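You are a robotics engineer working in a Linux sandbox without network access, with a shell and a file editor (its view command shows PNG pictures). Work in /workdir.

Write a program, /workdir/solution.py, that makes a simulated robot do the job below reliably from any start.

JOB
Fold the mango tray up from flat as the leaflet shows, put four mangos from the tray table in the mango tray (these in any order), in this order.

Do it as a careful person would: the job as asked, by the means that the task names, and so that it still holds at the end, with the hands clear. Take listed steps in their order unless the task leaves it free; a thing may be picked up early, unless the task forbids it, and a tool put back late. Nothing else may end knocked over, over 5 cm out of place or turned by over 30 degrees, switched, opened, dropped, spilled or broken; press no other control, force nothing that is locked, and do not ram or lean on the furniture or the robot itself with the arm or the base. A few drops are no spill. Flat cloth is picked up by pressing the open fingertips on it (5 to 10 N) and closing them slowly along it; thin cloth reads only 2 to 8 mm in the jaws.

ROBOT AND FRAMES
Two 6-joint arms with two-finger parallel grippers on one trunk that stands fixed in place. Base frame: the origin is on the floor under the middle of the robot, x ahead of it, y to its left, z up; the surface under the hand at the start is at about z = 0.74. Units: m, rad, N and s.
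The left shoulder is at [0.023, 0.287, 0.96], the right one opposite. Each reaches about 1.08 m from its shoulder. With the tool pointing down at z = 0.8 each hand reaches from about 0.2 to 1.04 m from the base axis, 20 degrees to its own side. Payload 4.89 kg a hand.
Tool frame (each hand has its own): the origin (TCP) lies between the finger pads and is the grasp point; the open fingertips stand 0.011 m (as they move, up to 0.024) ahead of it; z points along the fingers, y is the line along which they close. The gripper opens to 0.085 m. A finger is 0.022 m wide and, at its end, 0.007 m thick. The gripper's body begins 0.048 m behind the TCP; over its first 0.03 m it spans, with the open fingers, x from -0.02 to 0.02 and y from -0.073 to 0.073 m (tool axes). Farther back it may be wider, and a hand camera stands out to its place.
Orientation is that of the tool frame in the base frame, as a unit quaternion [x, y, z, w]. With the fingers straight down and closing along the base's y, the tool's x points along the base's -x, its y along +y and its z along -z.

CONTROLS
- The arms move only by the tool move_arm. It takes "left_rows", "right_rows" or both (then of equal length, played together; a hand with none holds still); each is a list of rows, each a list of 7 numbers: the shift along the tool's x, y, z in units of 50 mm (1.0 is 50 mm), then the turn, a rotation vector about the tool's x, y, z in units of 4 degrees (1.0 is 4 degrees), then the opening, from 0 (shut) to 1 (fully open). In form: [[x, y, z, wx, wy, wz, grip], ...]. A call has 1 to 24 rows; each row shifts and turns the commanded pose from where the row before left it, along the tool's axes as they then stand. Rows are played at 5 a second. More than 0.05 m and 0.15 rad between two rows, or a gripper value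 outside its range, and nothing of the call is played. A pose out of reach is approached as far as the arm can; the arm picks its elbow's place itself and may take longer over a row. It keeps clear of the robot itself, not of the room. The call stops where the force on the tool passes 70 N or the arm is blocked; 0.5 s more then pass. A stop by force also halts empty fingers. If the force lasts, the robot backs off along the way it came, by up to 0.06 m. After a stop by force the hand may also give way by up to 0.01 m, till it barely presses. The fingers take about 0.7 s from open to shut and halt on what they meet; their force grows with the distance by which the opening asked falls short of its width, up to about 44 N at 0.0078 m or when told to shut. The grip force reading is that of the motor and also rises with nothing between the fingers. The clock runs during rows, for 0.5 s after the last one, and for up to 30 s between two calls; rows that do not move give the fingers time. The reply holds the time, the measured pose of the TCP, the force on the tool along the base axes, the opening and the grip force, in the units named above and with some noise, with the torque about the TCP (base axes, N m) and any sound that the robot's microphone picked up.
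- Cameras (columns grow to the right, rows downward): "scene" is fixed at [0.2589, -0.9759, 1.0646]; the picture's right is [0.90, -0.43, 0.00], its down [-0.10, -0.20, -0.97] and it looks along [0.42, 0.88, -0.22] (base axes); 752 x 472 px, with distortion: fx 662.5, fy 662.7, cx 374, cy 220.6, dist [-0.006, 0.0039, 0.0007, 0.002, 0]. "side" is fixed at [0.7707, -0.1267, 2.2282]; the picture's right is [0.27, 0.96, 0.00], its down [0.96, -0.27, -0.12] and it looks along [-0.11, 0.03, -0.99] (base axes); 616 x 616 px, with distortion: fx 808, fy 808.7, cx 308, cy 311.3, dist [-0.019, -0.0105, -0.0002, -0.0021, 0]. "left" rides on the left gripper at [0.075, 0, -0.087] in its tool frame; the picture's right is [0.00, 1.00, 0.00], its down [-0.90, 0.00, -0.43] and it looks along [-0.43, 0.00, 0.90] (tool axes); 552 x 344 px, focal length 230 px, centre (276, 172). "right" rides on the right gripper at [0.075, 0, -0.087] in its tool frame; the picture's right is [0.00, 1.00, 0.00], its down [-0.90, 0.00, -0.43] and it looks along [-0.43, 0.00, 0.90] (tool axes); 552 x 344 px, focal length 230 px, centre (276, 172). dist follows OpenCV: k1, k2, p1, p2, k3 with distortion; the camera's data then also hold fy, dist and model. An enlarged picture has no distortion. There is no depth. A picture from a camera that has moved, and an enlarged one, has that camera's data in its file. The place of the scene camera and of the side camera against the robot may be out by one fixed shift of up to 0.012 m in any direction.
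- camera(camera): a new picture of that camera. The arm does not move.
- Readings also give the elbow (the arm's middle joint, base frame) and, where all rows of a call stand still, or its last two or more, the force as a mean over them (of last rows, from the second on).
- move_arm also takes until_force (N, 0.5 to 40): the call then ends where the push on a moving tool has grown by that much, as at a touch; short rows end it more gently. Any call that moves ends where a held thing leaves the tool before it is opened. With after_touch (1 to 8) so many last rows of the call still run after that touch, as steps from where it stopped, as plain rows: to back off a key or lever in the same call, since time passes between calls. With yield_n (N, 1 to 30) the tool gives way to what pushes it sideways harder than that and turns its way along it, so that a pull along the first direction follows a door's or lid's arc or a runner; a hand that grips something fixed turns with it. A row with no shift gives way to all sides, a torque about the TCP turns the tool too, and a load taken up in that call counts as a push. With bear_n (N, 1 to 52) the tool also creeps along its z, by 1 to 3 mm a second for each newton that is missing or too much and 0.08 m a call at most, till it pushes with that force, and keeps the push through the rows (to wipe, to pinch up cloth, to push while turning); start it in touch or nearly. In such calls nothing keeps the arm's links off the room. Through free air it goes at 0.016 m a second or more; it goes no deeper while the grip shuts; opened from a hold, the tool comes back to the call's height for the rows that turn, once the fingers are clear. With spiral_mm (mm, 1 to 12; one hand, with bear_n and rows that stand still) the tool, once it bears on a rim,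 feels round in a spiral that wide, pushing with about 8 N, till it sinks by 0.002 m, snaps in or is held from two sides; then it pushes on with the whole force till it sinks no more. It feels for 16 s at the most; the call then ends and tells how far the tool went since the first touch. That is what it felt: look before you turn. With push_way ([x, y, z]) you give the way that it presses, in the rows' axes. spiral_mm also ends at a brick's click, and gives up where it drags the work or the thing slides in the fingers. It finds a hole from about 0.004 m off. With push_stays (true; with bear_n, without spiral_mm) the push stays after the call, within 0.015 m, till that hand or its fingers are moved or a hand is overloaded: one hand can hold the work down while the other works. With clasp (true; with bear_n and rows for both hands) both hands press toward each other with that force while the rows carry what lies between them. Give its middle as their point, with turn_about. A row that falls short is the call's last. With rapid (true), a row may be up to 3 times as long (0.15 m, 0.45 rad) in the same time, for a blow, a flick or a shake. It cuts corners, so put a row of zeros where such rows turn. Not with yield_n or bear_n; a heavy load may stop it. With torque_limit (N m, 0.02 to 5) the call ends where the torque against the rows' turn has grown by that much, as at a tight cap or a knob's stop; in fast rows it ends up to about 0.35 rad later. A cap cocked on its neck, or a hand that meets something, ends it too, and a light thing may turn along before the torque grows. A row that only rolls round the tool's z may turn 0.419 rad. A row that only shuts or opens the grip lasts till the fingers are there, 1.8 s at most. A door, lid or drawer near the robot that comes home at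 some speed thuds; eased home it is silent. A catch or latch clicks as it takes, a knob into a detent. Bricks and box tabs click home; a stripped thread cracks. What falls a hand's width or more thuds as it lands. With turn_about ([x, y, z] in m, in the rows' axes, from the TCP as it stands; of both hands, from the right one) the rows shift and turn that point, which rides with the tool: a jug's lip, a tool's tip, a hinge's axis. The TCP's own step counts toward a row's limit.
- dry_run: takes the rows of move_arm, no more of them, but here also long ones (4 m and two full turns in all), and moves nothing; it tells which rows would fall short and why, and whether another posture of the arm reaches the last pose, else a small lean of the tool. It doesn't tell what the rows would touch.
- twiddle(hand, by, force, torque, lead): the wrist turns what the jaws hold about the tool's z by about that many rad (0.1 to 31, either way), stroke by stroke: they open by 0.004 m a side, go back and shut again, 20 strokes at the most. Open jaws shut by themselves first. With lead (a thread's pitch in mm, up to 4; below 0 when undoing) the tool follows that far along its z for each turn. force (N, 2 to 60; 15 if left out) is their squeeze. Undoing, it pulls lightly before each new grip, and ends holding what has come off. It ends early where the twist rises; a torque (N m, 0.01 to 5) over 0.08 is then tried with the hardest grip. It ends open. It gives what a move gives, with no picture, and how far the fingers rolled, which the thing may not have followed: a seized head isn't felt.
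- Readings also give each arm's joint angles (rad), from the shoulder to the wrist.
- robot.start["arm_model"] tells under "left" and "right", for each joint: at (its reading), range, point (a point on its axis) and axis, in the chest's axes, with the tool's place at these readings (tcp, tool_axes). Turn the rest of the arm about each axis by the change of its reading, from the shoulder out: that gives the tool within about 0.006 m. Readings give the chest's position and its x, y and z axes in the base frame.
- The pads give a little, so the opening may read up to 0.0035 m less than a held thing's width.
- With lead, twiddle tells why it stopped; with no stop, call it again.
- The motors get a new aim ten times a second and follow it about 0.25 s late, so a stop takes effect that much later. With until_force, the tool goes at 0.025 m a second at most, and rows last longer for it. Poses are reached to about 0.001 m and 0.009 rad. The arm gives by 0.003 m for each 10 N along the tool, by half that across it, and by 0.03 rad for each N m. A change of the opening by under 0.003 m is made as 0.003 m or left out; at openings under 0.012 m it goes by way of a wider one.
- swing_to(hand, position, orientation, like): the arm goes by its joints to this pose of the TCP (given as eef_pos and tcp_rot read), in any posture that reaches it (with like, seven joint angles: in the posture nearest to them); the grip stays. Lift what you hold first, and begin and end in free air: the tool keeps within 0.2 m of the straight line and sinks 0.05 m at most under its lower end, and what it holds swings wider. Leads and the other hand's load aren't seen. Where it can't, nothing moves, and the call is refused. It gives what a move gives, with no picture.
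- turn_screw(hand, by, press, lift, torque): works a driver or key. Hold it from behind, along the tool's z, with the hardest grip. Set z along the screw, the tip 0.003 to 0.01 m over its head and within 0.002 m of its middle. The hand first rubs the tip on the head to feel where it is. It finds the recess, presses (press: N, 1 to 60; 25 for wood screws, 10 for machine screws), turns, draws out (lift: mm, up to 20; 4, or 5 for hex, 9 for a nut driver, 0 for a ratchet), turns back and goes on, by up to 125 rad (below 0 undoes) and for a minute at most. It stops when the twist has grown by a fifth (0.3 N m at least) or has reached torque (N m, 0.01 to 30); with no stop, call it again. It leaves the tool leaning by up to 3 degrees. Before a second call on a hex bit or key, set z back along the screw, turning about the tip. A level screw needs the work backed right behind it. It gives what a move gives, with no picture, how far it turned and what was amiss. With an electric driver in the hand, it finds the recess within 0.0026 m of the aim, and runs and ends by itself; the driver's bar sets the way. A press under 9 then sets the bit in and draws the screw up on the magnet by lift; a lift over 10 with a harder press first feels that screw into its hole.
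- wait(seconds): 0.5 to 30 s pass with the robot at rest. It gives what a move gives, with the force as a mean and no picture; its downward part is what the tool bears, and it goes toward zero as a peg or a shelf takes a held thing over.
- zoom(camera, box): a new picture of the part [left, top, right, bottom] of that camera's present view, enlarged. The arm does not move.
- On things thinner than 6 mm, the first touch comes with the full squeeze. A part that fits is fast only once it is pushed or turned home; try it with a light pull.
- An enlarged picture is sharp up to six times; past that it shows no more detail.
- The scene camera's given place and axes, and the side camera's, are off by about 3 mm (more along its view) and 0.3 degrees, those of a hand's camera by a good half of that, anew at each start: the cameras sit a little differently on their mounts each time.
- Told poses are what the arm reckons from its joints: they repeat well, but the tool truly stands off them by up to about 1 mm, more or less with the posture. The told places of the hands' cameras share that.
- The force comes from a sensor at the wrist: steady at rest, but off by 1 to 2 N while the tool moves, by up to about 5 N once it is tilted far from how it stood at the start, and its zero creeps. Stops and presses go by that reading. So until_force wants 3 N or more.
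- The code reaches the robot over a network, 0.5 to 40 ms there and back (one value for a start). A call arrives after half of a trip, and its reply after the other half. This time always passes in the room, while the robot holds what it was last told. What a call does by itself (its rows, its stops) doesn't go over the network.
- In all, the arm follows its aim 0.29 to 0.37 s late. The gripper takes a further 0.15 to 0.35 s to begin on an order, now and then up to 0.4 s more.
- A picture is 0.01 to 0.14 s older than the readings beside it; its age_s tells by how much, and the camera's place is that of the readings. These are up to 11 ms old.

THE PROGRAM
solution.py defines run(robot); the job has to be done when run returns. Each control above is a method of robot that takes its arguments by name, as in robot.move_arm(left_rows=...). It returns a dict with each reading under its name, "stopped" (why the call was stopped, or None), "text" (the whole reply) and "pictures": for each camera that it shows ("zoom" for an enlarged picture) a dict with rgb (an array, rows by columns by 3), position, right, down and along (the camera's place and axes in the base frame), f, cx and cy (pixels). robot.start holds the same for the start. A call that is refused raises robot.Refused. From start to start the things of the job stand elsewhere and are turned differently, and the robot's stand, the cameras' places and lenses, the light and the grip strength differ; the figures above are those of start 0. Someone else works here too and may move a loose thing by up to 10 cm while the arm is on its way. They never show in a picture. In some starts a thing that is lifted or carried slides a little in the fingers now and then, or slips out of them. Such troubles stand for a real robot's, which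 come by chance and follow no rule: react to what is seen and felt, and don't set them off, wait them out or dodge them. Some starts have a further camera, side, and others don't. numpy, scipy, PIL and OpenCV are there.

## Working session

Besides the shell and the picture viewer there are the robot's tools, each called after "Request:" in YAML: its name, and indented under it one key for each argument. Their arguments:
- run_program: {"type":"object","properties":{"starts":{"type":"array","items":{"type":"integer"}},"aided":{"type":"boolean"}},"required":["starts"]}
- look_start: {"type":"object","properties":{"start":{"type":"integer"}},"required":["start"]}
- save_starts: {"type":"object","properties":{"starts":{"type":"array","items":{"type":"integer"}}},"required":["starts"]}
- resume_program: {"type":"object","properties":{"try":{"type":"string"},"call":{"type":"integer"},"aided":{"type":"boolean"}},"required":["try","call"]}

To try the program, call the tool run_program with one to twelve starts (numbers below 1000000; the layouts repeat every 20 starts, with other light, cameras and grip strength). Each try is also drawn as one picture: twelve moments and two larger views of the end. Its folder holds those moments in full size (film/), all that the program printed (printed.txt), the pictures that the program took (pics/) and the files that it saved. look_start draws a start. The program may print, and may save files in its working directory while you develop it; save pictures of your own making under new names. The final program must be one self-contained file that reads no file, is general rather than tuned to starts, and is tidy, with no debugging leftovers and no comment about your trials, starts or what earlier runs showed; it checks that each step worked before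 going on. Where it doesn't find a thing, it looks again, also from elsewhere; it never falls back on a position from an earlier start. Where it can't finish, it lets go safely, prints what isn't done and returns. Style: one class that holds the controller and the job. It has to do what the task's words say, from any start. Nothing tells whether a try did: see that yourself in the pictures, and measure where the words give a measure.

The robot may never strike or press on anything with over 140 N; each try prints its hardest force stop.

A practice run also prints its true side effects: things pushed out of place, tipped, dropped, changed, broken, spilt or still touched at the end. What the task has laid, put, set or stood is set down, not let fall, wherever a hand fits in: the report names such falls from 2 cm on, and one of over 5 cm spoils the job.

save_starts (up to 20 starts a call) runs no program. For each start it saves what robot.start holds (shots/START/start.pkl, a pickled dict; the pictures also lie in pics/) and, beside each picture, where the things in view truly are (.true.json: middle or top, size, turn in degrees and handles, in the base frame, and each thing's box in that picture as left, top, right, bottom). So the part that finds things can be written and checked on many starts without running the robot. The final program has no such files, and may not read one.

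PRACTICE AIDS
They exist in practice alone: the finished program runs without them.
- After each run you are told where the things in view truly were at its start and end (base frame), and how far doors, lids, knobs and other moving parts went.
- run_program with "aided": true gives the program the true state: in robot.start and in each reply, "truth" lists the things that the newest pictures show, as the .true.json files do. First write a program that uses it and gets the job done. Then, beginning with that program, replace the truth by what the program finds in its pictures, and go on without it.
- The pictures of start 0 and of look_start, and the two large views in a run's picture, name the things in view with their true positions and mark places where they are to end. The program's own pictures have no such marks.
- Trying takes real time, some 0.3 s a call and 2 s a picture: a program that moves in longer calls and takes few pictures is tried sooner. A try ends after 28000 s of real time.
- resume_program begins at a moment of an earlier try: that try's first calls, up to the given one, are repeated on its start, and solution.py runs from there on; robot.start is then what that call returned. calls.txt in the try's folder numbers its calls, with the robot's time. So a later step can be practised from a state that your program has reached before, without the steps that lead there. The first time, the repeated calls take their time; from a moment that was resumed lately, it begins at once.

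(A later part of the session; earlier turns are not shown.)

```bash
cd /workdir && cut -c1-260 runs/022_start0/log.txt | head -120
```

```text
  fit True misfit 0.000 origin [588.7 -69.4 740. ] yaw 8.1
  #1 t2 move_ n4 L[-12 204 296] F[0 0 0] g0.0/35 R[ -68 -192  297] F[ 0  0 -1] g0.0/35 
  look #3 ()
  fit True misfit 0.000 origin [589.1 -68.8 740. ] yaw 8.2
SURVEY #3 t2 stage 0 lbe=0 lfe=0 liw=0 low=0 lwt=0 m[  1 434  25]@-22 m[ 110 -404   25]@-35 m[-119 -361   25]@-35 m[145 326  25]@35 rbe=0 rfe=0 riw=0 row=0 rwt=0 tray[-1  0  1] yaw-0.2 tilt0
   mangos [-114 -367]@-40 s1.03 c49 [  1 435]@-21 s0.96 c73 [151 331]@36 s0.98 c25 [ 118 -411]@-40 s0.92 c70
make_room #3 t2
raise_wall #3 t2 1 0
hold_floor #3 t2 right (-0.035, -0.025) -30 (-8, None, 38) left (0.164, -0.015, 0)
  #4 t5 move_ n9 L[165 -16  96] F[0 0 0] g0.0/36 R[-35 -26  94] F[ 0 -1  0] g0.0/35 
  look #6 ()
  fit True misfit 0.000 origin [588.7 -68.9 740. ] yaw 8.2
  confirm bw=0 fw=0 lbe=0 low=0 m[  2 434  25]@-22 m[ 111 -404   25]@-35 m[-119 -361   25]@-35 m[146 326  25]@35 rbe=0 rfe=0 riw=0 row=0 rwt=0 tray[-1  0  1] yaw-0.2 tilt0
  #7 t9 move_ n2 L[165 -15  26] F[ 0 -2  0] g0.0/35 r[-35 -26  94] F[0 0 0] g0.0/35 
  #8 t11 move_ n16 L[165 -15   0] F[0 0 2] g0.0/36 r[-35 -26  94] F[0 0 0] g0.0/35 STOP stopped in row 12 (left hand): the force on the tool changed by as much as was asked; the 
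  #9 t16 move_ n3 L[165 -15   3] F[ 0 -1  0] g0.0/35 R[-35 -25   9] F[ 0 -1  0] g0.0/35 
  #10 t18 move_ n4 L[164 -15   0] F[0 0 1] g0.0/35 R[-35 -25   3] F[-7  0 26] g0.0/36 
  #11 t19 move_ n1 l[164 -15   0] F[-1  0  0] g0.0/36 R[-35 -25   3] F[-11  -2  38] g0.0/35 
  #12 t20 move_ n1 L[164 -15   0] F[-1  2  3] g0.0/35 R[-35 -25   3] F[-8 -1 37] g0.0/36 
lift_edge #12 t20 left [1. 0. 0.] 0.14500000000000002 0.0685 22 76
  #13 t21 move_ n4 L[155 -15   0] F[ 6 -2  1] g0.0/34 r[-35 -25   3] F[-8 -1 37] g0.0/35 
  #14 t22 move_ n2 L[155 -15   0] F[17 -2  1] g0.0/34 r[-35 -25   3] F[-8 -1 38] g0.0/36 
  #15 t23 move_ n1 L[155 -14   0] F[21 -2  1] g0.0/34 r[-35 -25   3] F[-8 -2 38] g0.0/36 
  #16 t28 move_ n19 L[107 -14  67] F[10  4 18] g0.0/34 r[-35 -25   3] F[-8 -1 37] g0.0/35 
  #17 t29 move_ n2 L[108 -15  88] F[0 0 0] g0.0/35 r[-35 -25   3] F[-8 -1 37] g0.0/35 
  #18 t30 move_ n4 L[158  60  14] F[0 0 0] g0.0/35 r[-35 -25   3] F[-8 -1 38] g0.0/35 
  #19 t34 move_ n17 L[38 60 28] F[ 8  7 32] g0.0/34 r[-35 -25   3] F[-7 -1 37] g0.0/36 
  #20 t35 move_ n1 L[34 60 20] F[ 2  6 27] g0.0/34 r[-35 -25   3] F[-6 -1 36] g0.0/36 
  #21 t38 move_ n8 L[124  60  60] F[ 0  1 -1] g0.0/36 r[-35 -25   3] F[-7 -1 37] g0.0/35 
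withdraw #21 t38
  #22 t40 move_ n5 L[123  60 160] F[0 0 0] g0.0/35 R[-35 -25 160] F[-1  0  0] g0.0/35 
  #23 t42 move_ n6 L[-13 203 296] F[-1  0  0] g0.0/35 R[ -69 -192  297] F[ 0  1 -1] g0.0/35 
  look #25 ()
  fit True misfit 0.002 origin [588.4 -68.3 740. ] yaw 8.5
SURVEY #25 t42 stage 4 lbe=-37 lfe=0 liw=-0 low=0 lwt=-0 m[  3 434  25]@-22 m[ 109 -405   25]@-35 m[-120 -361   25]@-35 m[147 325  25]@35 rbe=-37 rfe=0 riw=-0 row=0 rwt=-0 tray[ 0 -1  1] yaw-0.5 tilt0
   mangos [-114 -367]@-41 s1.03 c49 [  4 435]@-22 s0.97 c73 [153 331]@37 s0.96 c28 [ 117 -412]@-40 s0.91 c71
make_room #25 t42
raise_wall #25 t42 -1 0
hold_floor #25 t42 right (0.035, -0.025) -30 (8, None, 38) left (-0.164, -0.015, 0)
  #26 t44 move_ n8 L[-165  -15   95] F[ 1  0 -1] g0.0/35 R[ 35 -26  94] F[0 0 0] g0.0/35 
  look #28 ()
  fit True misfit 0.001 origin [587.3 -67.9 740. ] yaw 8.4
  confirm bw=84 fw=0 lbe=-37 lfe=0 low=0 m[  4 433  25]@-22 m[ 111 -406   25]@-35 m[-118 -362   25]@-35 m[148 325  25]@35 rbe=-37 rfe=0 riw=-0 row=0 rwt=-0 tray[ 1 -1  1] yaw-0.4 tilt0
  #29 t49 move_ n3 L[-163  -15    3] F[-1  0 -1] g0.0/36 R[ 35 -25   9] F[0 0 0] g0.0/36 
  #30 t51 move_ n4 L[-163  -15    0] F[0 0 0] g0.0/36 R[ 35 -25   4] F[-8 -2 26] g0.0/35 
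  #31 t52 move_ n2 L[-164  -15    0] F[1 0 2] g0.0/35 R[ 35 -25   4] F[ 3  0 32] g0.0/36 
  #32 t53 move_ n1 l[-164  -15    0] F[1 0 2] g0.0/35 R[ 35 -25   3] F[ 7  1 36] g0.0/35 
  #33 t54 move_ n1 l[-164  -15    0] F[ 1 -1  2] g0.0/35 R[ 35 -25   3] F[ 7  1 36] g0.0/35 
lift_edge #33 t54 left [-1. -0. -0.] 0.14500000000000002 0.0685 22 76
  #34 t55 move_ n4 L[-157  -14    0] F[-7  1  4] g0.0/34 r[ 35 -25   3] F[ 7  1 35] g0.0/35 
  #35 t56 move_ n2 L[-157  -14    0] F[-20   2   6] g0.0/34 r[ 35 -25   4] F[ 8  1 35] g0.0/35 
  #36 t57 move_ n1 L[-157  -14    0] F[-22   3   4] g0.0/34 r[ 35 -25   4] F[ 8  1 35] g0.0/35 
  #37 t61 move_ n19 L[-103  -15   59] F[-3 -2  2] g0.0/34 r[ 36 -25   4] F[ 9  0 35] g0.0/36 
!! lift_edge: the edge slipped off the finger
    bw=84 fw=77 lbe=-37 lfe=0 low=0 m[  5 433  25]@-22 m[ 112 -406   25]@-35 m[-117 -362   25]@-35 m[148 325  25]@35 rbe=-37 rfe=0 riw=-0 row=0 rwt=-0 tray[ 1 -1  1] yaw-0.4 tilt0
put_back #38 t61
withdraw #38 t61
  #39 t63 move_ n5 L[-102  -15  160] F[0 0 1] g0.0/35 R[ 36 -25 160] F[ 0  0 -1] g0.0/35 
  #40 t65 move_ n7 L[-10 203 298] F[1 0 0] g0.0/35 R[ -70 -192  296] F[ 0  1 -1] g0.0/35 
  look #42 ()
  fit False misfit 0.537 origin [598.2 -66.2 740. ] yaw 8.4
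  fit False misfit 0.537 origin [598.2 -66.2 740. ] yaw 8.4
  fit False misfit 0.533 origin [598.1 -66.5 740. ] yaw 8.6
  fit False misfit 0.533 origin [598.1 -66.5 740. ] yaw 8.6
  fit False misfit 0.533 origin [598.1 -66.5 740. ] yaw 8.6
  fit False misfit 0.533 origin [598.1 -66.5 740. ] yaw 8.6
  fit False misfit 0.533 origin [598.1 -66.5 740. ] yaw 8.6
  fit False misfit 0.533 origin [598.1 -66.5 740. ] yaw 8.6
  #43 t69 move_ n5 L[-128  301  296] F[1 0 1] g0.0/35 R[-188  -95  296] F[ 0  1 -1] g0.0/35 
  look #45 ()
  fit False misfit 0.464 origin [602.8 -65.3 740. ] yaw 4.8
  fit True misfit 0.126 origin [614.6 -65.1 740. ] yaw 7.9
SURVEY #45 t69 stage 2 fw=36 lbe=-32 lfe=-0 liw=-0 low=0 lwt=-0 m[  87 -404   25]@-35 m[-143 -362   25]@-35 m[-27 434  25]@-22 m[117 327  25]@35 rfe=-0 riw=-0 row=0 rwt=-0 tray[10  1  1] yaw1.1 tilt0
   mangos [-25 435]@-28 s0.96 c69 [-135 -364]@-36 s0.82 c60 [121 348]@20 s0.43 c17 [ 102 -414]@-59 s0.53 c65
make_room #45 t69
raise_wall #45 t69 -1 2
hold_floor #45 t69 right (0.035, -0.025) -30 (8, None, 38) left (-0.164, -0.015, 0)
  #46 t71 move_ n9 L[-164  -15   96] F[0 0 0] g0.0/35 R[ 34 -25  94] F[0 0 0] g0.0/36 
  look #48 ()
  fit False misfit 0.285 origin [622.5 -64.8 740. ] yaw 8.7
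!! hold_floor: the tray is not where it was
    bw=84 fw=36 lbe=-32 lfe=-0 low=0 m[  87 -404   25]@-35 m[-143 -362   25]@-35 m[-27 434  25]@-22 m[117 327  25]@35 rbe=-31 rfe=-0 riw=-0 row=0 rwt=-0 tray[10  1  1] yaw1.1 tilt0
put_back #49 t71
withdraw #49 t71
  #50 t73 move_ n3 L[-163  -15  160] F[ 1 -1  0] g0.0/36 R[ 34 -25 160] F[1 1 0] g0.0/35 
  #51 t75 move_ n8 L[-12 203 297] F[0 0 0] g0.0/35 R[ -67 -192  296] F[ 0  1 -1] g0.0/35 
  look #53 ()
  fit True misfit 0.117 origin [617.  -63.9 740. ] yaw 8.8
SURVEY #53 t75 stage 2 lbe=-32 lfe=-0 liw=-0 low=0 lwt=-0 m[  78 -406   25]@-36 m[-151 -360   25]@-36 m[-23 433  25]@-23 m[120 324  25]@34 rbe=-31 rfe=-0 riw=-0 row=0 rwt=-0 tray[7 0 1] yaw0.2 tilt0
   mangos [-146 -366]@-42 s1.03 c69 [-24 434]@-20 s0.96 c72 [126 330]@37 s0.99 c2 [  85 -413]@-40 s0.92 c57
make_room #53 t75
raise_wall #53 t75 -1 2
hold_floor #53 t75 right (0.035, -0.025) -30 (8, None, 38) left (-0.164, -0.015, 0)
  #54 t77 move_ n8 L[-165  -14   95] F[1 1 0] g0.0/36 R[ 36 -26  95] F[0 0 0] g0.0/35 
  look #56 ()
  fit False misfit 0.286 origin [622.5 -64.2 740. ] yaw 8.8
!! hold_floor: the tray is not where it was
    bw=84 fw=36 lbe=-32 lfe=-0 low=0 m[  78 -406   25]@-36 m[-151 -360   25]@-36 m[-23 433  25]@-23 m[120 324  25]@34 rbe=-31 rfe=-0 riw=-0 row=0 rwt=-0 tray[7 0 1] yaw0.2 tilt0
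put_back #57 t77
withdraw #57 t77
  #58 t79 move_ n3 L[-165  -14  160] F[1 0 0] g0.0/36 R[ 36 -26 161] F[0 0 0] g0.0/36 
  #59 t81 move_ n8 L[ -9 204 296] F[ 0 -1  0] g0.0/35 R[ -70 -191  297] F[0 1 0] g0.0/35 
  look #61 ()
  fit True misfit 0.125 origin [616.9 -64.  740. ] yaw 8.9
SURVEY #61 t81 stage 2 lbe=-32 lfe=-0 liw=-0 low=0 lwt=-0 m[  77 -406   25]@-36 m[-152 -360   25]@-36 m[-22 434  25]@-23 m[121 324  25]@34 rbe=-31 rfe=-0 riw=-0 row=0 rwt=-0 tray[7 0 1] yaw0.1 tilt0
   mangos [-147 -365]@-41 s1.03 c69 [-22 435]@-21 s0.95 c72 [127 330]@37 s0.99 c3 [  84 -413]@-40 s0.93 c56
make_room #61 t81
raise_wall #61 t81 -1 2
hold_floor #61 t81 right (0.035, -0.025) -30 (8, None, 38) left (-0.164, -0.015, 0)
  #62 t84 move_ n8 L[-165  -14   95] F[1 0 0] g0.0/35 R[ 35 -24  95] F[0 0 0] g0.0/36 
  look #64 ()
  fit False misfit 0.307 origin [623.3 -64.1 740. ] yaw 8.8
!! hold_floor: the tray is not where it was
    bw=84 fw=36 lbe=-32 lfe=-0 low=0 m[  77 -406   25]@-36 m[-152 -360   25]@-36 m[-22 434  25]@-23 m[121 324  25]@34 rbe=-31 rfe=-0 riw=-0 row=0 rwt=-0 tray[7 0 1] yaw0.1 tilt0
put_back #65 t84
withdraw #65 t84
  #66 t85 move_ n3 L[-165  -14  161] F[0 0 0] g0.0/36 R[ 35 -24 160] F[ 0  0 -1] g0.0/35 
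  #67 t87 move_ n8 L[ -9 204 297] F[1 0 1] g0.0/35 R[ -70 -191  296] F[ 0  1 -1] g0.0/36 
  look #69 ()
  fit True misfit 0.111 origin [617.6 -64.1 740. ] yaw 8.8
```

View /workdir/runs/022_start0/film.png

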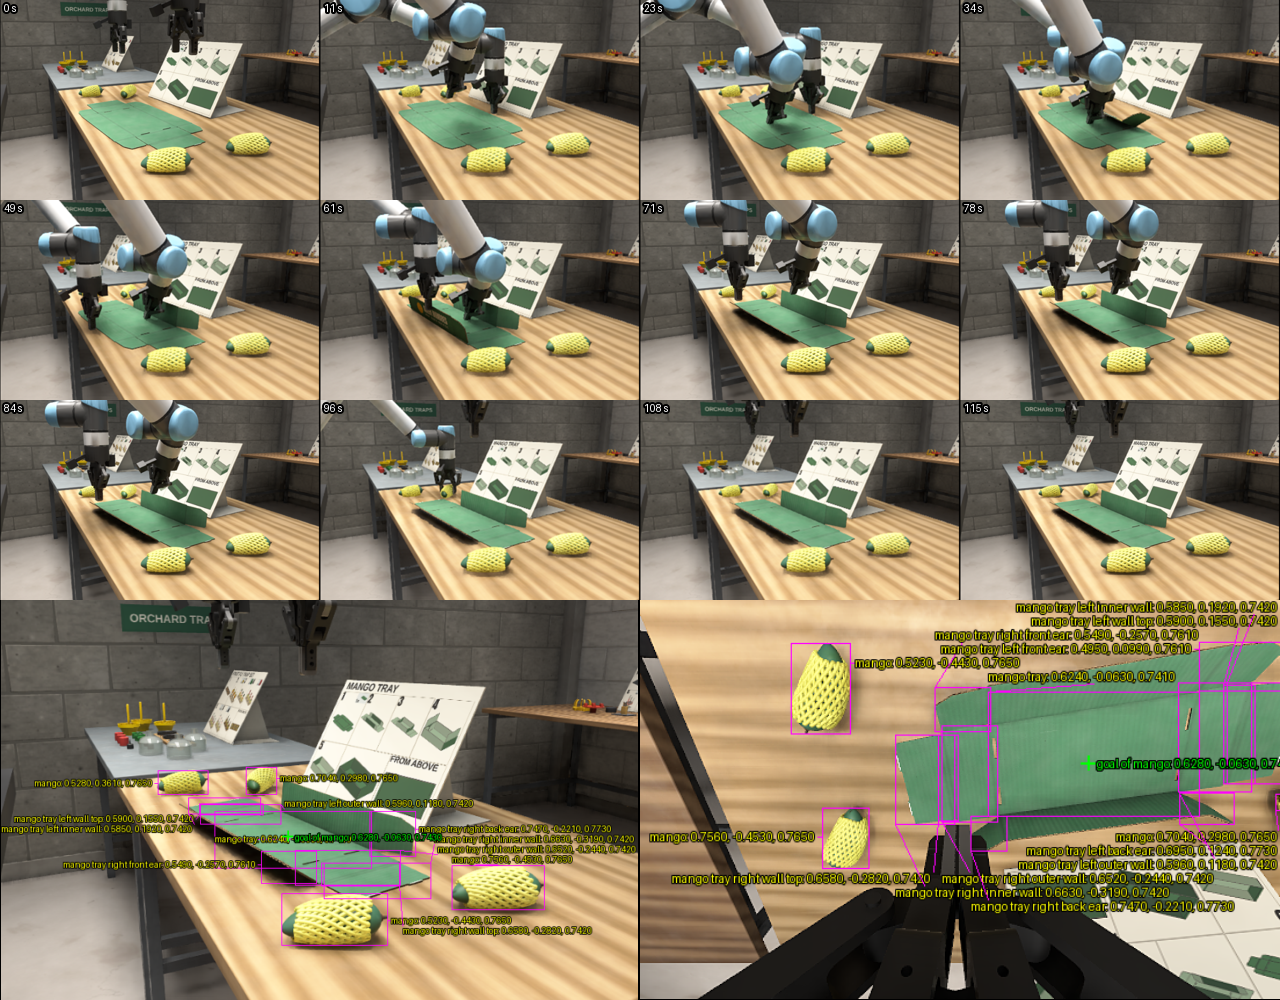

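```bash
cd /workdir && cut -c1-230 runs/022_start16/log.txt | grep -v "^  look" | head -230
```

```text
  fit True misfit 0.052 origin [586.3 -49.3 740. ] yaw 4.5
  #1 t2 move_ n4 L[-24 203 297] F[0 0 0] g0.0/20 R[ -56 -196  296] F[0 0 0] g0.0/14 
  fit True misfit 0.066 origin [587.7 -48.6 740. ] yaw 5.0
SURVEY #3 t2 stage 0 lbe=0 lfe=0 liw=0 low=0 lwt=0 m[ -99 -373   25]@-26 m[ 107 -394   25]@-47 m[-36 312  25]@-10 m[198 384  25]@16 rbe=0 rfe=0 riw=0 row=0 rwt=0 tray[-1  1  1] yaw-0.0 tilt0
   mangos [-33 312]@-12 s1.03 c-30 [ -93 -379]@-31 s1.01 c50 [ 110 -401]@-50 s0.91 c56 [204 387]@19 s1.00 c101
make_room #3 t2
pick #3 t2 {'at': array([-0. ,  0.3]), 'heading': np.float64(-11.733635511994496), 'seen': np.float64(1.0342968197543891), 'span': array([0.3, 0.3]), 'range': np.float64(0.4000197684659375)}
  #4 t4 move_ n6 L[-33 312 149] F[ 0 -1  0] g85.3/0 r[ -59 -196  296] F[0 0 0] g0.0/14 
  #6 t6 move_ n2 L[-29 311  68] F[0 0 1] g80.3/0 r[ -59 -196  296] F[0 0 0] g0.0/14 
  #7 t9 move_ n1 L[-29 312  21] F[0 0 0] g80.3/0 r[ -59 -196  296] F[0 0 0] g0.0/14 
  #8 t12 move_ n3 L[-29 312  15] F[0 0 0] g55.5/6 r[ -59 -196  296] F[0 0 0] g0.0/14 
  #9 t13 move_ n5 L[-30 311 124] F[ 0  0 -2] g55.5/7 r[ -59 -196  296] F[0 0 0] g0.0/14 
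carry #9 t13 left [-0.1  0.4]
  #10 t15 move_ n3 L[-63 382 125] F[ 0  0 -1] g55.5/6 r[ -59 -196  296] F[0 0 0] g0.0/15 
set_down #10 t15 left [-0.1  0.4] 0.0
  #11 t16 move_ n1 L[-63 382  86] F[ 0  0 -1] g55.5/6 r[ -59 -196  296] F[0 0 0] g0.0/14 
  #12 t19 move_ n2 L[-62 382  14] F[ 0  0 -1] g55.2/5 r[ -59 -196  296] F[0 0 0] g0.0/14 STOP stopped in row 2 (left hand): the force on the tool changed by as much as was asked; the c
  #13 t21 move_ n3 L[-62 382  16] F[0 0 0] g64.8/0 r[ -59 -196  296] F[0 0 0] g0.0/14 
  #14 t23 move_ n5 L[-63 382 126] F[0 0 0] g64.8/0 r[ -59 -196  296] F[0 0 0] g0.0/14 
  #15 t25 move_ n7 L[-24 203 297] F[0 0 0] g0.0/15 R[ -58 -196  296] F[0 1 0] g0.0/14 
  fit True misfit 0.067 origin [587.8 -48.  740. ] yaw 5.0
SURVEY #17 t25 stage 0 lbe=0 lfe=0 liw=0 low=0 lwt=0 m[ -99 -374   25]@-26 m[ 107 -395   25]@-47 m[-69 382  25]@-11 m[197 383  25]@16 rbe=0 rfe=0 riw=0 row=0 rwt=0 tray[-1  0  1] yaw0.0 tilt0
   mangos [-67 384]@-10 s0.98 c31 [ -93 -379]@-31 s1.01 c50 [ 110 -402]@-51 s0.91 c56 [206 388]@17 s0.95 c103
raise_wall #17 t25 1 0
hold_floor #17 t25 right (-0.035, -0.025) -30 (-8, None, 38) left (0.164, -0.015, 0)
  #18 t28 move_ n9 L[166 -14  96] F[-1  0  0] g0.0/15 R[-35 -25  95] F[0 0 0] g0.0/14 
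  fit True misfit 0.014 origin [588.4 -47.8 740. ] yaw 5.1
  confirm bw=0 fw=0 lbe=0 low=0 m[ 106 -395   25]@-47 m[-100 -374   25]@-26 m[-69 382  25]@-11 m[197 383  25]@16 rbe=0 rfe=0 riw=0 row=0 rwt=0 tray[-1  0  1] yaw-0.1 tilt0
  #21 t31 move_ n2 L[165 -15  25] F[0 0 0] g0.0/15 r[-35 -25  95] F[0 0 0] g0.0/14 
  #22 t34 move_ n16 L[165 -15   1] F[0 0 1] g0.0/16 r[-35 -25  95] F[0 0 0] g0.0/14 STOP stopped in row 11 (left hand): the force on the tool changed by as much as was asked; the 
  #23 t38 move_ n3 L[164 -15   3] F[0 0 0] g0.0/16 R[-35 -25   9] F[1 0 0] g0.0/15 
  #24 t40 move_ n4 L[164 -15   1] F[1 0 3] g0.0/15 R[-35 -25   1] F[-7 -3 20] g0.0/14 
  #25 t41 move_ n2 l[164 -15   1] F[1 0 3] g0.0/16 R[-35 -25   1] F[-10  -3  34] g0.0/14 
  #26 t42 move_ n1 l[164 -15   1] F[2 0 3] g0.0/15 R[-35 -25   1] F[-7 -2 36] g0.0/14 
  #27 t43 move_ n1 l[164 -15   1] F[2 0 3] g0.0/15 R[-35 -25   1] F[-11  -3  39] g0.0/15 
lift_edge #27 t43 left [1. 0. 0.] 0.14500000000000002 0.0685 22 76
  #28 t45 move_ n4 L[156 -15   1] F[8 0 3] g0.0/15 r[-35 -25   1] F[-11  -3  39] g0.0/14 
  #29 t46 move_ n2 L[156 -15   1] F[20 -3  0] g0.0/15 r[-35 -25   1] F[-12  -3  40] g0.0/14 
  #30 t47 move_ n1 L[156 -15   1] F[19 -3  1] g0.0/15 r[-35 -25   1] F[-12  -3  40] g0.0/14 
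  #31 t48 move_ n1 L[156 -15   1] F[24 -3  1] g0.0/15 r[-35 -25   1] F[-12  -3  40] g0.0/14 
  #32 t48 move_ n1 L[156 -15   1] F[22 -5  2] g0.0/15 r[-35 -25   1] F[-12  -2  40] g0.0/14 
  #33 t53 move_ n19 L[106 -15  68] F[10  2 19] g0.0/15 r[-35 -25   1] F[-12  -2  39] g0.0/14 
  #34 t55 move_ n2 L[109 -15  88] F[0 0 0] g0.0/15 r[-35 -25   1] F[-11  -2  39] g0.0/14 
  #35 t56 move_ n4 L[158  60  15] F[-1  0  0] g0.0/15 r[-35 -25   1] F[-12  -2  39] g0.0/14 
  #36 t61 move_ n17 L[38 60 29] F[ 8  4 32] g0.0/15 r[-34 -25   1] F[-10  -2  38] g0.0/14 
  #37 t62 move_ n1 L[34 60 21] F[ 3  3 27] g0.0/15 r[-34 -25   1] F[-10  -2  38] g0.0/14 
  #38 t64 move_ n8 L[125  60  60] F[0 0 0] g0.0/15 r[-34 -25   1] F[-10  -2  39] g0.0/14 
withdraw #38 t64
  #39 t66 move_ n5 L[125  59 160] F[0 0 0] g0.0/16 R[-35 -25 160] F[ 0  1 -1] g0.0/13 
  #40 t69 move_ n7 L[-23 202 296] F[0 0 0] g0.0/15 R[ -57 -196  297] F[0 1 0] g0.0/14 
  fit True misfit 0.061 origin [588.  -48.4 740. ] yaw 5.1
SURVEY #42 t69 stage 4 lbe=-38 lfe=0 liw=-0 low=0 lwt=-0 m[ -99 -373   25]@-26 m[ 107 -395   25]@-47 m[-68 383  25]@-11 m[198 383  25]@16 rbe=-38 rfe=0 riw=-0 row=0 rwt=-0 tray[0 0 1] yaw-0.1 tilt0
   mangos [-67 385]@-10 s0.98 c32 [ -94 -379]@-31 s1.01 c50 [ 110 -401]@-50 s0.91 c56 [208 389]@17 s0.93 c106
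make_room #42 t69
raise_wall #42 t69 -1 0
hold_floor #42 t69 right (0.035, -0.025) -30 (8, None, 38) left (-0.164, -0.015, 0)
  #43 t71 move_ n8 L[-164  -14   94] F[0 0 0] g0.0/15 R[ 35 -25  95] F[0 0 0] g0.0/14 
  fit True misfit 0.022 origin [587.4 -46.9 740. ] yaw 4.9
  confirm bw=84 fw=0 lbe=-38 lfe=0 low=0 m[ -98 -375   25]@-26 m[ 108 -396   25]@-47 m[-69 381  25]@-11 m[197 382  25]@16 rbe=-38 rfe=0 riw=-0 row=0 rwt=-0 tray[ 1 -1  1] yaw0.1 tilt0
  #46 t76 move_ n3 L[-164  -15    3] F[0 0 0] g0.0/15 R[ 35 -25   9] F[0 1 0] g0.0/14 
  #47 t77 move_ n4 L[-164  -15    1] F[0 1 3] g0.0/15 R[ 35 -25   1] F[-4 -1 18] g0.0/14 
  #48 t78 move_ n2 l[-164  -15    1] F[1 0 3] g0.0/16 R[ 35 -25   1] F[ 5  0 29] g0.0/14 
  #49 t79 move_ n1 l[-164  -15    1] F[1 0 2] g0.0/15 R[ 35 -25   1] F[ 3  0 36] g0.0/14 
  #50 t80 move_ n1 l[-164  -15    1] F[1 0 3] g0.0/16 R[ 35 -25   1] F[ 7  0 36] g0.0/14 
lift_edge #50 t80 left [-1. -0. -0.] 0.14500000000000002 0.0685 22 76
  #51 t82 move_ n4 L[-156  -15    1] F[-10  -1   4] g0.0/16 r[ 35 -25   1] F[ 8  0 35] g0.0/14 
  #52 t83 move_ n1 L[-156  -15    1] F[-20   0   6] g0.0/15 r[ 35 -25   1] F[ 8  0 35] g0.0/14 
  #53 t84 move_ n1 L[-156  -15    1] F[-20  -1   4] g0.0/15 r[ 35 -25   1] F[ 8  1 35] g0.0/14 
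  #54 t84 move_ n1 L[-156  -15    1] F[-20  -1   4] g0.0/15 r[ 35 -25   1] F[ 8  1 35] g0.0/14 
  #55 t86 move_ n1 L[-156  -15    1] F[-23  -1   2] g0.0/15 r[ 35 -25   1] F[ 8  0 35] g0.0/14 
  #56 t90 move_ n19 L[-104  -15   60] F[-6  1  0] g0.0/15 r[ 36 -25   1] F[ 9  1 35] g0.0/14 
  #57 t91 move_ n2 L[-110  -14   92] F[0 0 0] g0.0/16 r[ 36 -25   1] F[ 8  0 35] g0.0/14 
  #58 t93 move_ n4 L[-158   60   14] F[-1  0  0] g0.0/15 r[ 36 -25   1] F[12  0 35] g0.0/14 
  #59 t97 move_ n17 L[-34  60  21] F[-13   4  18] g0.0/15 r[ 35 -25   1] F[13  1 33] g0.0/14 
  #60 t98 move_ n1 L[-34  60  20] F[-16   7  30] g0.0/15 r[ 35 -25   1] F[13  0 33] g0.0/14 
  #61 t100 move_ n8 L[-125   60   60] F[-1  0  0] g0.0/15 r[ 35 -25   1] F[11  1 35] g0.0/14 
withdraw #61 t100
  #62 t102 move_ n5 L[-126   60  160] F[0 0 0] g0.0/15 R[ 36 -25 160] F[0 0 0] g0.0/14 
  #63 t104 move_ n6 L[-24 203 297] F[-1  0  0] g0.0/16 R[ -57 -196  296] F[0 0 1] g0.0/15 
  fit True misfit 0.115 origin [588.4 -48.4 740. ] yaw 5.0
SURVEY #65 t104 stage 4 lbe=-38 lfe=-38 liw=-0 low=0 lwt=-0 m[ -99 -373   25]@-26 m[ 107 -394   25]@-47 m[-70 383  25]@-11 m[197 384  25]@16 rbe=-38 rfe=-38 riw=-0 row=0 rwt=-0 tray[-1  0  1] yaw0.0 tilt0
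   mangos [-68 385]@-11 s0.99 c32 [ -93 -379]@-31 s1.01 c50 [ 110 -401]@-51 s0.91 c55 [203 388]@19 s1.00 c100
make_room #65 t104
fold_ears #65 t104 -1 0
hold_floor #65 t104 left (0.0, 0.045) 10 (None, None, 25) right (0.0, -0.2, 0)
  #66 t106 move_ n7 L[ 1 44 95] F[0 0 0] g0.0/15 R[   0 -200   95] F[0 1 1] g0.0/14 
  fit True misfit 0.049 origin [589.2 -47.7 740. ] yaw 4.8
  confirm bw=84 fw=86 lbe=-38 lfe=-38 low=0 m[ -99 -374   25]@-26 m[ 107 -395   25]@-47 m[-72 382  25]@-11 m[194 384  25]@16 rbe=-38 rfe=-38 riw=-0 row=0 rwt=-0 tray[-2  0  1] yaw0.2 tilt0
  #69 t110 move_ n3 L[ 0 45  9] F[0 0 0] g0.0/15 r[   0 -201   96] F[0 1 1] g0.0/13 
  #70 t112 move_ n4 L[ 0 45  3] F[-4  3 15] g0.0/15 r[   0 -201   96] F[0 0 0] g0.0/14 
  #71 t113 move_ n1 L[ 0 45  3] F[-5  3 20] g0.0/15 r[   0 -201   96] F[0 0 0] g0.0/15 
  #72 t114 move_ n1 L[ 0 45  3] F[-7  4 25] g0.0/15 r[   0 -201   96] F[0 0 0] g0.0/14 
  #73 t116 move_ n5 l[ 0 45  3] F[-6  4 25] g0.0/15 R[-128 -150   33] F[0 0 0] g0.0/14 
  #74 t122 move_ n24 l[ 1 45  3] F[-6  4 25] g0.0/15 R[ -39 -181   33] F[0 0 0] g0.0/14 
  #75 t123 move_ n2 l[ 1 45  3] F[-5  4 24] g0.0/15 R[ -39 -181   94] F[ 0  0 -1] g0.0/14 
  #76 t125 move_ n6 l[ 1 45  3] F[-6  4 25] g0.0/14 R[ 128 -150   34] F[0 0 0] g0.0/14 
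  #77 t130 move_ n24 l[ 2 44  3] F[-3  3 24] g0.0/15 R[  40 -180   33] F[0 0 0] g0.0/14 
  #78 t132 move_ n2 l[ 2 44  3] F[-3  3 24] g0.0/15 R[  40 -180   95] F[ 0 -1  0] g0.0/14 
withdraw #78 t132
  #79 t133 move_ n5 L[  2  44 160] F[0 0 0] g0.0/16 R[  40 -181  160] F[ 0 -1  0] g0.0/15 
  #80 t135 move_ n6 L[-23 203 296] F[0 0 0] g0.0/15 R[ -56 -196  296] F[0 0 0] g0.0/14 
  fit True misfit 0.110 origin [589.6 -48.2 740. ] yaw 5.1
SURVEY #82 t135 stage 5 lbe=-38 lfe=-38 liw=-0 low=0 lwt=-0 m[ 105 -395   25]@-47 m[-101 -373   25]@-26 m[-70 383  25]@-11 m[196 383  25]@16 rbe=87 rfe=84 riw=0 row=0 rwt=0 tray[-2  0  2] yaw-0.1 tilt0
   mangos [-68 384]@-11 s0.98 c32 [ -96 -379]@-31 s1.02 c51 [ 108 -402]@-50 s0.91 c56 [203 387]@19 s1.00 c99
make_room #82 t135
fold_ears #82 t135 1 0
hold_floor #82 t135 right (0.0, -0.045) -10 (None, None, 25) left (0.0, 0.2, 0)
  #83 t138 move_ n7 L[ -1 200  95] F[0 0 0] g0.0/16 R[  0 -45  95] F[ 0 -1  0] g0.0/14 
  fit True misfit 0.070 origin [589.6 -46.2 740. ] yaw 5.3
  confirm bw=83 fw=83 lbe=-38 lfe=-38 liw=-0 low=0 lwt=-0 m[ 103 -397   25]@-47 m[-102 -375   25]@-26 m[-69 381  25]@-11 m[197 381  25]@16 rbe=87 rfe=84 row=0 tray[-2 -2  2] yaw-0.3 tilt0
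  #86 t142 move_ n3 l[  0 198  95] F[0 0 0] g0.0/15 R[  0 -45   9] F[ 0 -1 -1] g0.0/14 
  #87 t144 move_ n4 l[ -1 198  95] F[0 0 0] g0.0/16 R[  1 -45   1] F[-2 -2 10] g0.0/14 
  #88 t145 move_ n2 l[ -1 198  95] F[0 0 0] g0.0/15 R[  1 -45   1] F[-6 -1 19] g0.0/14 
  #89 t146 move_ n1 l[ -1 198  95] F[0 0 0] g0.0/15 R[  1 -45   1] F[-5 -3 24] g0.0/15 
  #90 t147 move_ n5 L[-127  151   33] F[0 0 0] g0.0/16 r[  1 -45   1] F[-6 -2 24] g0.0/15 
  #91 t153 move_ n24 L[-39 181  34] F[0 0 0] g0.0/15 r[  1 -45   1] F[-5 -3 24] g0.0/15 
  #92 t155 move_ n2 L[-39 180  95] F[0 0 0] g0.0/16 r[  1 -45   1] F[-5 -2 24] g0.0/15 
  #93 t157 move_ n6 L[129 150  34] F[0 0 0] g0.0/15 r[  1 -45   1] F[-5 -3 24] g0.0/15 
  #94 t162 move_ n24 L[ 40 181  34] F[0 0 0] g0.0/16 r[  1 -45   1] F[-5 -3 24] g0.0/16 
  #95 t164 move_ n2 L[ 40 180  95] F[0 0 0] g0.0/16 r[  1 -45   1] F[-4 -2 24] g0.0/15 
square_walls #95 t164 left 1
  #96 t165 move_ n4 L[112  90  55] F[0 0 0] g0.0/16 r[  1 -45   1] F[-4 -1 24] g0.0/15 
  #97 t168 move_ n9 L[112  90  55] F[0 0 0] g0.0/15 r[  1 -45   1] F[-4 -2 23] g0.0/16 
  #98 t168 move_ n1 L[117  90  95] F[0 0 0] g0.0/15 r[  1 -45   1] F[-4 -2 24] g0.0/16 
  #99 t170 move_ n6 L[-110   90   55] F[0 0 0] g0.0/16 r[  1 -45   1] F[-3 -2 23] g0.0/15 
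  #100 t173 move_ n9 L[-110   90   55] F[0 0 0] g0.0/16 r[  2 -45   1] F[-2 -1 23] g0.0/15 
  #101 t174 move_ n1 L[-115   90   95] F[ 0  0 -1] g0.0/15 r[  2 -45   1] F[-3 -1 24] g0.0/15 
withdraw #101 t174
  #102 t176 move_ n5 L[-114   89  159] F[0 0 0] g0.0/15 R[  2 -45 160] F[0 1 0] g0.0/14 
  #103 t178 move_ n6 L[-20 202 296] F[0 0 0] g0.0/16 R[ -58 -196  296] F[0 1 0] g0.0/14 
  fit True misfit 0.153 origin [592.1 -47.2 740. ] yaw 4.7
SURVEY #105 t178 stage 5 lbe=85 lfe=84 liw=-0 low=0 lwt=-0 m[ 105 -395   25]@-47 m[-101 -375   25]@-26 m[-75 382  25]@-11 m[191 384  25]@16 rbe=86 rfe=84 riw=0 row=0 rwt=0 tray[-2 -1  1] yaw0.3 tilt0
   mangos [-73 383]@-10 s0.98 c34 [ -96 -380]@-30 s1.01 c53 [ 108 -402]@-50 s0.91 c56 [198 388]@19 s0.99 c96
make_room #105 t178
fold_end #105 t178 1 0
hold_floor #105 t178 right (0.0, -0.045) -10 (None, -4, 36) left (0.0, 0.3085, -90)
  #106 t181 move_ n12 L[  1 309  96] F[0 0 0] g0.0/16 R[  0 -46  95] F[0 0 0] g0.0/15 
  fit True misfit 0.087 origin [590.5 -46.7 740. ] yaw 4.6
  confirm bw=85 fw=87 lbe=85 lfe=84 liw=-0 low=0 lwt=-0 m[ -99 -375   25]@-26 m[ 107 -395   25]@-47 m[-74 381  25]@-11 m[192 383  25]@16 rbe=86 rfe=84 row=0 tray[-1 -1  1] yaw0.4 tilt0
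  #109 t186 move_ n3 L[  0 308   3] F[0 0 0] g0.0/15 R[ -1 -45   9] F[0 0 1] g0.0/14 
  #110 t187 move_ n4 L[  0 308   1] F[0 0 3] g0.0/15 R[  0 -45   1] F[-5 -1 16] g0.0/15 
  #111 t188 move_ n2 l[  0 308   1] F[1 0 4] g0.0/16 R[  0 -45   1] F[-9 -6 30] g0.0/15 
  #112 t189 move_ n1 l[  0 308   1] F[1 0 4] g0.0/15 R[  0 -45   1] F[-10  -2  35] g0.0/15 
lift_edge #112 t189 left [0. 1. 0.] 0.2905 0.069 15 64
  #113 t191 move_ n4 L[  0 301   1] F[0 8 5] g0.0/15 r[  0 -45   1] F[-10  -3  35] g0.0/15 
  #114 t192 move_ n1 L[  0 301   1] F[ 1 11  3] g0.0/15 r[  0 -45   1] F[-10  -3  35] g0.0/15 
  #115 t192 move_ n1 L[  0 301   1] F[ 1 15  3] g0.0/15 r[  0 -45   1] F[-9 -3 35] g0.0/15 
  #116 t196 move_ n16 L[  0 262  61] F[-1  6 11] g0.0/15 r[  0 -44   1] F[-7 -5 35] g0.0/15 
  #117 t198 move_ n2 L[ -1 273  84] F[0 0 0] g0.0/16 r[  0 -44   1] F[-8 -5 35] g0.0/15 
  #118 t201 move_ n13 L[ -1 303   9] F[0 0 0] g0.0/15 r[  0 -44   1] F[-7 -5 34] g0.0/15 
  #119 t206 move_ n24 L[  0 141  89] F[1 1 3] g28.5/1 r[  0 -44   1] F[-7 -4 35] g0.0/15 
lower_fork #119 t206 left
  #120 t210 move_ n15 L[  0 134  11] F[1 0 4] g29.1/3 r[  0 -44   1] F[-7 -4 34] g0.0/15 
  #121 t211 move_ n3 l[  0 135  10] F[1 1 3] g29.1/2 R[  0 -44  96] F[ 0  0 -1] g0.0/15 
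squeeze_end #121 t211 left 1
  #122 t213 move_ n3 L[  0 135   8] F[0 0 0] g9.3/25 r[  0 -44  96] F[ 0  0 -1] g0.0/14 
  #123 t215 move_ n3 L[  0 135   9] F[0 0 0] g9.3/24 r[  0 -44  96] F[ 0  0 -1] g0.0/14 
  #124 t216 move_ n3 L[  0 135   9] F[0 0 0] g24.8/1 r[  0 -44  96] F[ 0  0 -1] g0.0/14 
  #125 t218 move_ n3 L[  0 144  96] F[ 0  0 -1] g24.8/1 r[  0 -35  96] F[ 0  0 -1] g0.0/14 
press_tabs #125 t218 left 1
  #126 t220 move_ n3 L[ -1 144  95] F[0 1 0] g9.3/23 r[  0 -35  96] F[ 0  0 -1] g0.0/14 
  #127 t221 move_ n3 L[ -1 144  79] F[0 0 0] g9.3/24 r[  0 -35  96] F[ 0  0 -1] g0.0/14 
  #128 t224 move_ n4 L[ -1 144  68] F[0 0 0] g9.3/24 r[  0 -35  96] F[ 0  0 -1] g0.0/14 
  #129 t225 move_ n3 L[ -1 144  60] F[0 0 0] g9.3/24 r[  0 -35  96] F[ 0  0 -1] g0.0/14 
  #130 t226 move_ n3 L[ -1 145  52] F[0 0 0] g9.3/24 r[  0 -35  96] F[ 0  0 -2] g0.0/14 
  #131 t228 move_ n3 L[ -1 145  43] F[0 0 0] g9.3/23 r[  0 -35  96] F[ 0  0 -1] g0.0/14 
  #132 t228 move_ n1 L[ -2 144  89] F[0 0 0] g9.3/24 r[  0 -35  96] F[ 0  0 -1] g0.0/14 
  #133 t230 move_ n3 L[ 39 144  80] F[0 0 0] g9.3/23 r[  0 -35  96] F[ 0  0 -1] g0.0/14 
  #134 t231 move_ n4 L[ 39 144  68] F[0 0 0] g9.3/23 r[  0 -35  96] F[ 0  0 -1] g0.0/14 
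  #135 t233 move_ n3 L[ 39 144  60] F[0 0 0] g9.3/23 r[  0 -35  96] F[ 0  0 -1] g0.0/14 
  #136 t234 move_ n3 L[ 39 144  52] F[0 0 0] g9.3/23 r[  0 -35  96] F[ 0  0 -1] g0.0/14 
  #137 t235 move_ n3 L[ 39 144  43] F[0 0 0] g9.3/24 r[  0 -35  96] F[ 0  0 -1] g0.0/14 
  #138 t236 move_ n1 L[ 39 145  88] F[0 0 0] g9.3/24 r[  0 -35  96] F[ 0  0 -1] g0.0/14 
  #139 t238 move_ n4 L[-42 144  80] F[0 0 0] g9.3/24 r[  0 -35  96] F[ 0  0 -1] g0.0/15 
  #140 t239 move_ n4 L[-42 144  68] F[0 0 0] g9.3/24 r[  0 -35  96] F[ 0  0 -1] g0.0/15 
  #141 t241 move_ n3 L[-41 144  60] F[0 0 1] g9.3/24 r[  0 -35  96] F[ 0  0 -1] g0.0/14 
  #142 t242 move_ n3 L[-41 144  52] F[ 0 -1  0] g9.3/24 r[  0 -35  96] F[ 0  0 -1] g0.0/14 
  #143 t243 move_ n3 L[-41 144  44] F[ 0 -1  0] g9.3/24 r[  0 -35  96] F[ 0  0 -1] g0.0/14 
  #144 t244 move_ n1 L[-41 144  89] F[-1  0  0] g9.3/24 r[  0 -35  96] F[ 0  0 -1] g0.0/14 
!! press_tabs: the tabs did not click
    bw=86 fw=86 lbe=90 lfe=90 liw=120 low=90 lwt=60 m[ -99 -365   25]@-26 m[ 107 -385   25]@-47 m[-74 391  25]@-11 m[192 394  25]@16 rbe=86 rfe=84 row=-0 tray[-40  -1  85] yaw0.4 tilt0
put_back #145 t244
withdraw #145 t244
  #146 t246 move_ n3 L[-41 144  90] F[ 0 -1 -1] g28.8/1 r[  0 -35  96] F[ 0  0 -1] g0.0/14 
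  #147 t247 move_ n3 L[-42 145 162] F[-1  0 -1] g29.1/2 R[  0 -35 160] F[ 1  0 -1] g0.0/14 
  #148 t249 move_ n6 L[-25 203 297] F[ 0 -1 -1] g9.3/19 R[ -55 -196  297] F[0 1 0] g0.0/15 
  fit False misfit 0.854 origin [552.8 -58.6 740. ] yaw 2.3
  fit False misfit 0.800 origin [552.2 -79.7 740. ] yaw 3.1
  fit False misfit 0.810 origin [553. -80. 740.] yaw 3.1
  fit False misfit 0.677 origin [552.1 -94.6 740. ] yaw 3.6
  fit False misfit 0.677 origin [552.1 -94.6 740. ] yaw 3.6
  fit False misfit 0.705 origin [554.1 -95.  740. ] yaw 3.4
  fit False misfit 0.681 origin [552.5 -94.7 740. ] yaw 3.7
  fit False misfit 0.681 origin [552.5 -94.7 740. ] yaw 3.7
  #151 t253 move_ n5 L[-100  325  296] F[0 0 0] g9.3/18 R[-126  -74  296] F[0 0 0] g0.0/15 
  fit False misfit 0.773 origin [439.2 -17.5 740. ] yaw 3.4
  fit False misfit 0.776 origin [439.5 -17.5 740. ] yaw 4.0
  fit False misfit 0.775 origin [439.2 -17.4 740. ] yaw 3.2
  fit False misfit 0.777 origin [439.9 -17.2 740. ] yaw 3.8
  fit False misfit 0.778 origin [440.1 -17.3 740. ] yaw 3.9
  fit False misfit 0.775 origin [439.2 -17.4 740. ] yaw 3.2
  fit False misfit 0.777 origin [439.9 -17.2 740. ] yaw 3.8
  fit False misfit 0.778 origin [440.1 -17.3 740. ] yaw 3.9
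  #154 t257 move_ n8 L[235  64 296] F[ 0  0 -1] g9.3/18 R[ 209 -334  297] F[0 0 0] g0.0/14 
  fit False misfit 0.820 origin [ 669.1 -108.8  740. ] yaw 2.4
  fit False misfit 0.823 origin [ 670.6 -129.3  740. ] yaw 2.8
  fit False misfit 0.831 origin [ 671.6 -129.8  740. ] yaw 2.4
  fit False misfit 0.828 origin [ 672.2 -135.5  740. ] yaw 2.2
  fit False misfit 0.781 origin [ 672.6 -166.4  740. ] yaw 2.8
  fit False misfit 0.799 origin [ 673.6 -165.4  740. ] yaw 2.8
  fit False misfit 0.692 origin [ 672.6 -174.9  740. ] yaw 3.2
  fit False misfit 0.693 origin [ 672.7 -174.9  740. ] yaw 3.1
withdraw #156 t257
END 156 257.1 real 549
```

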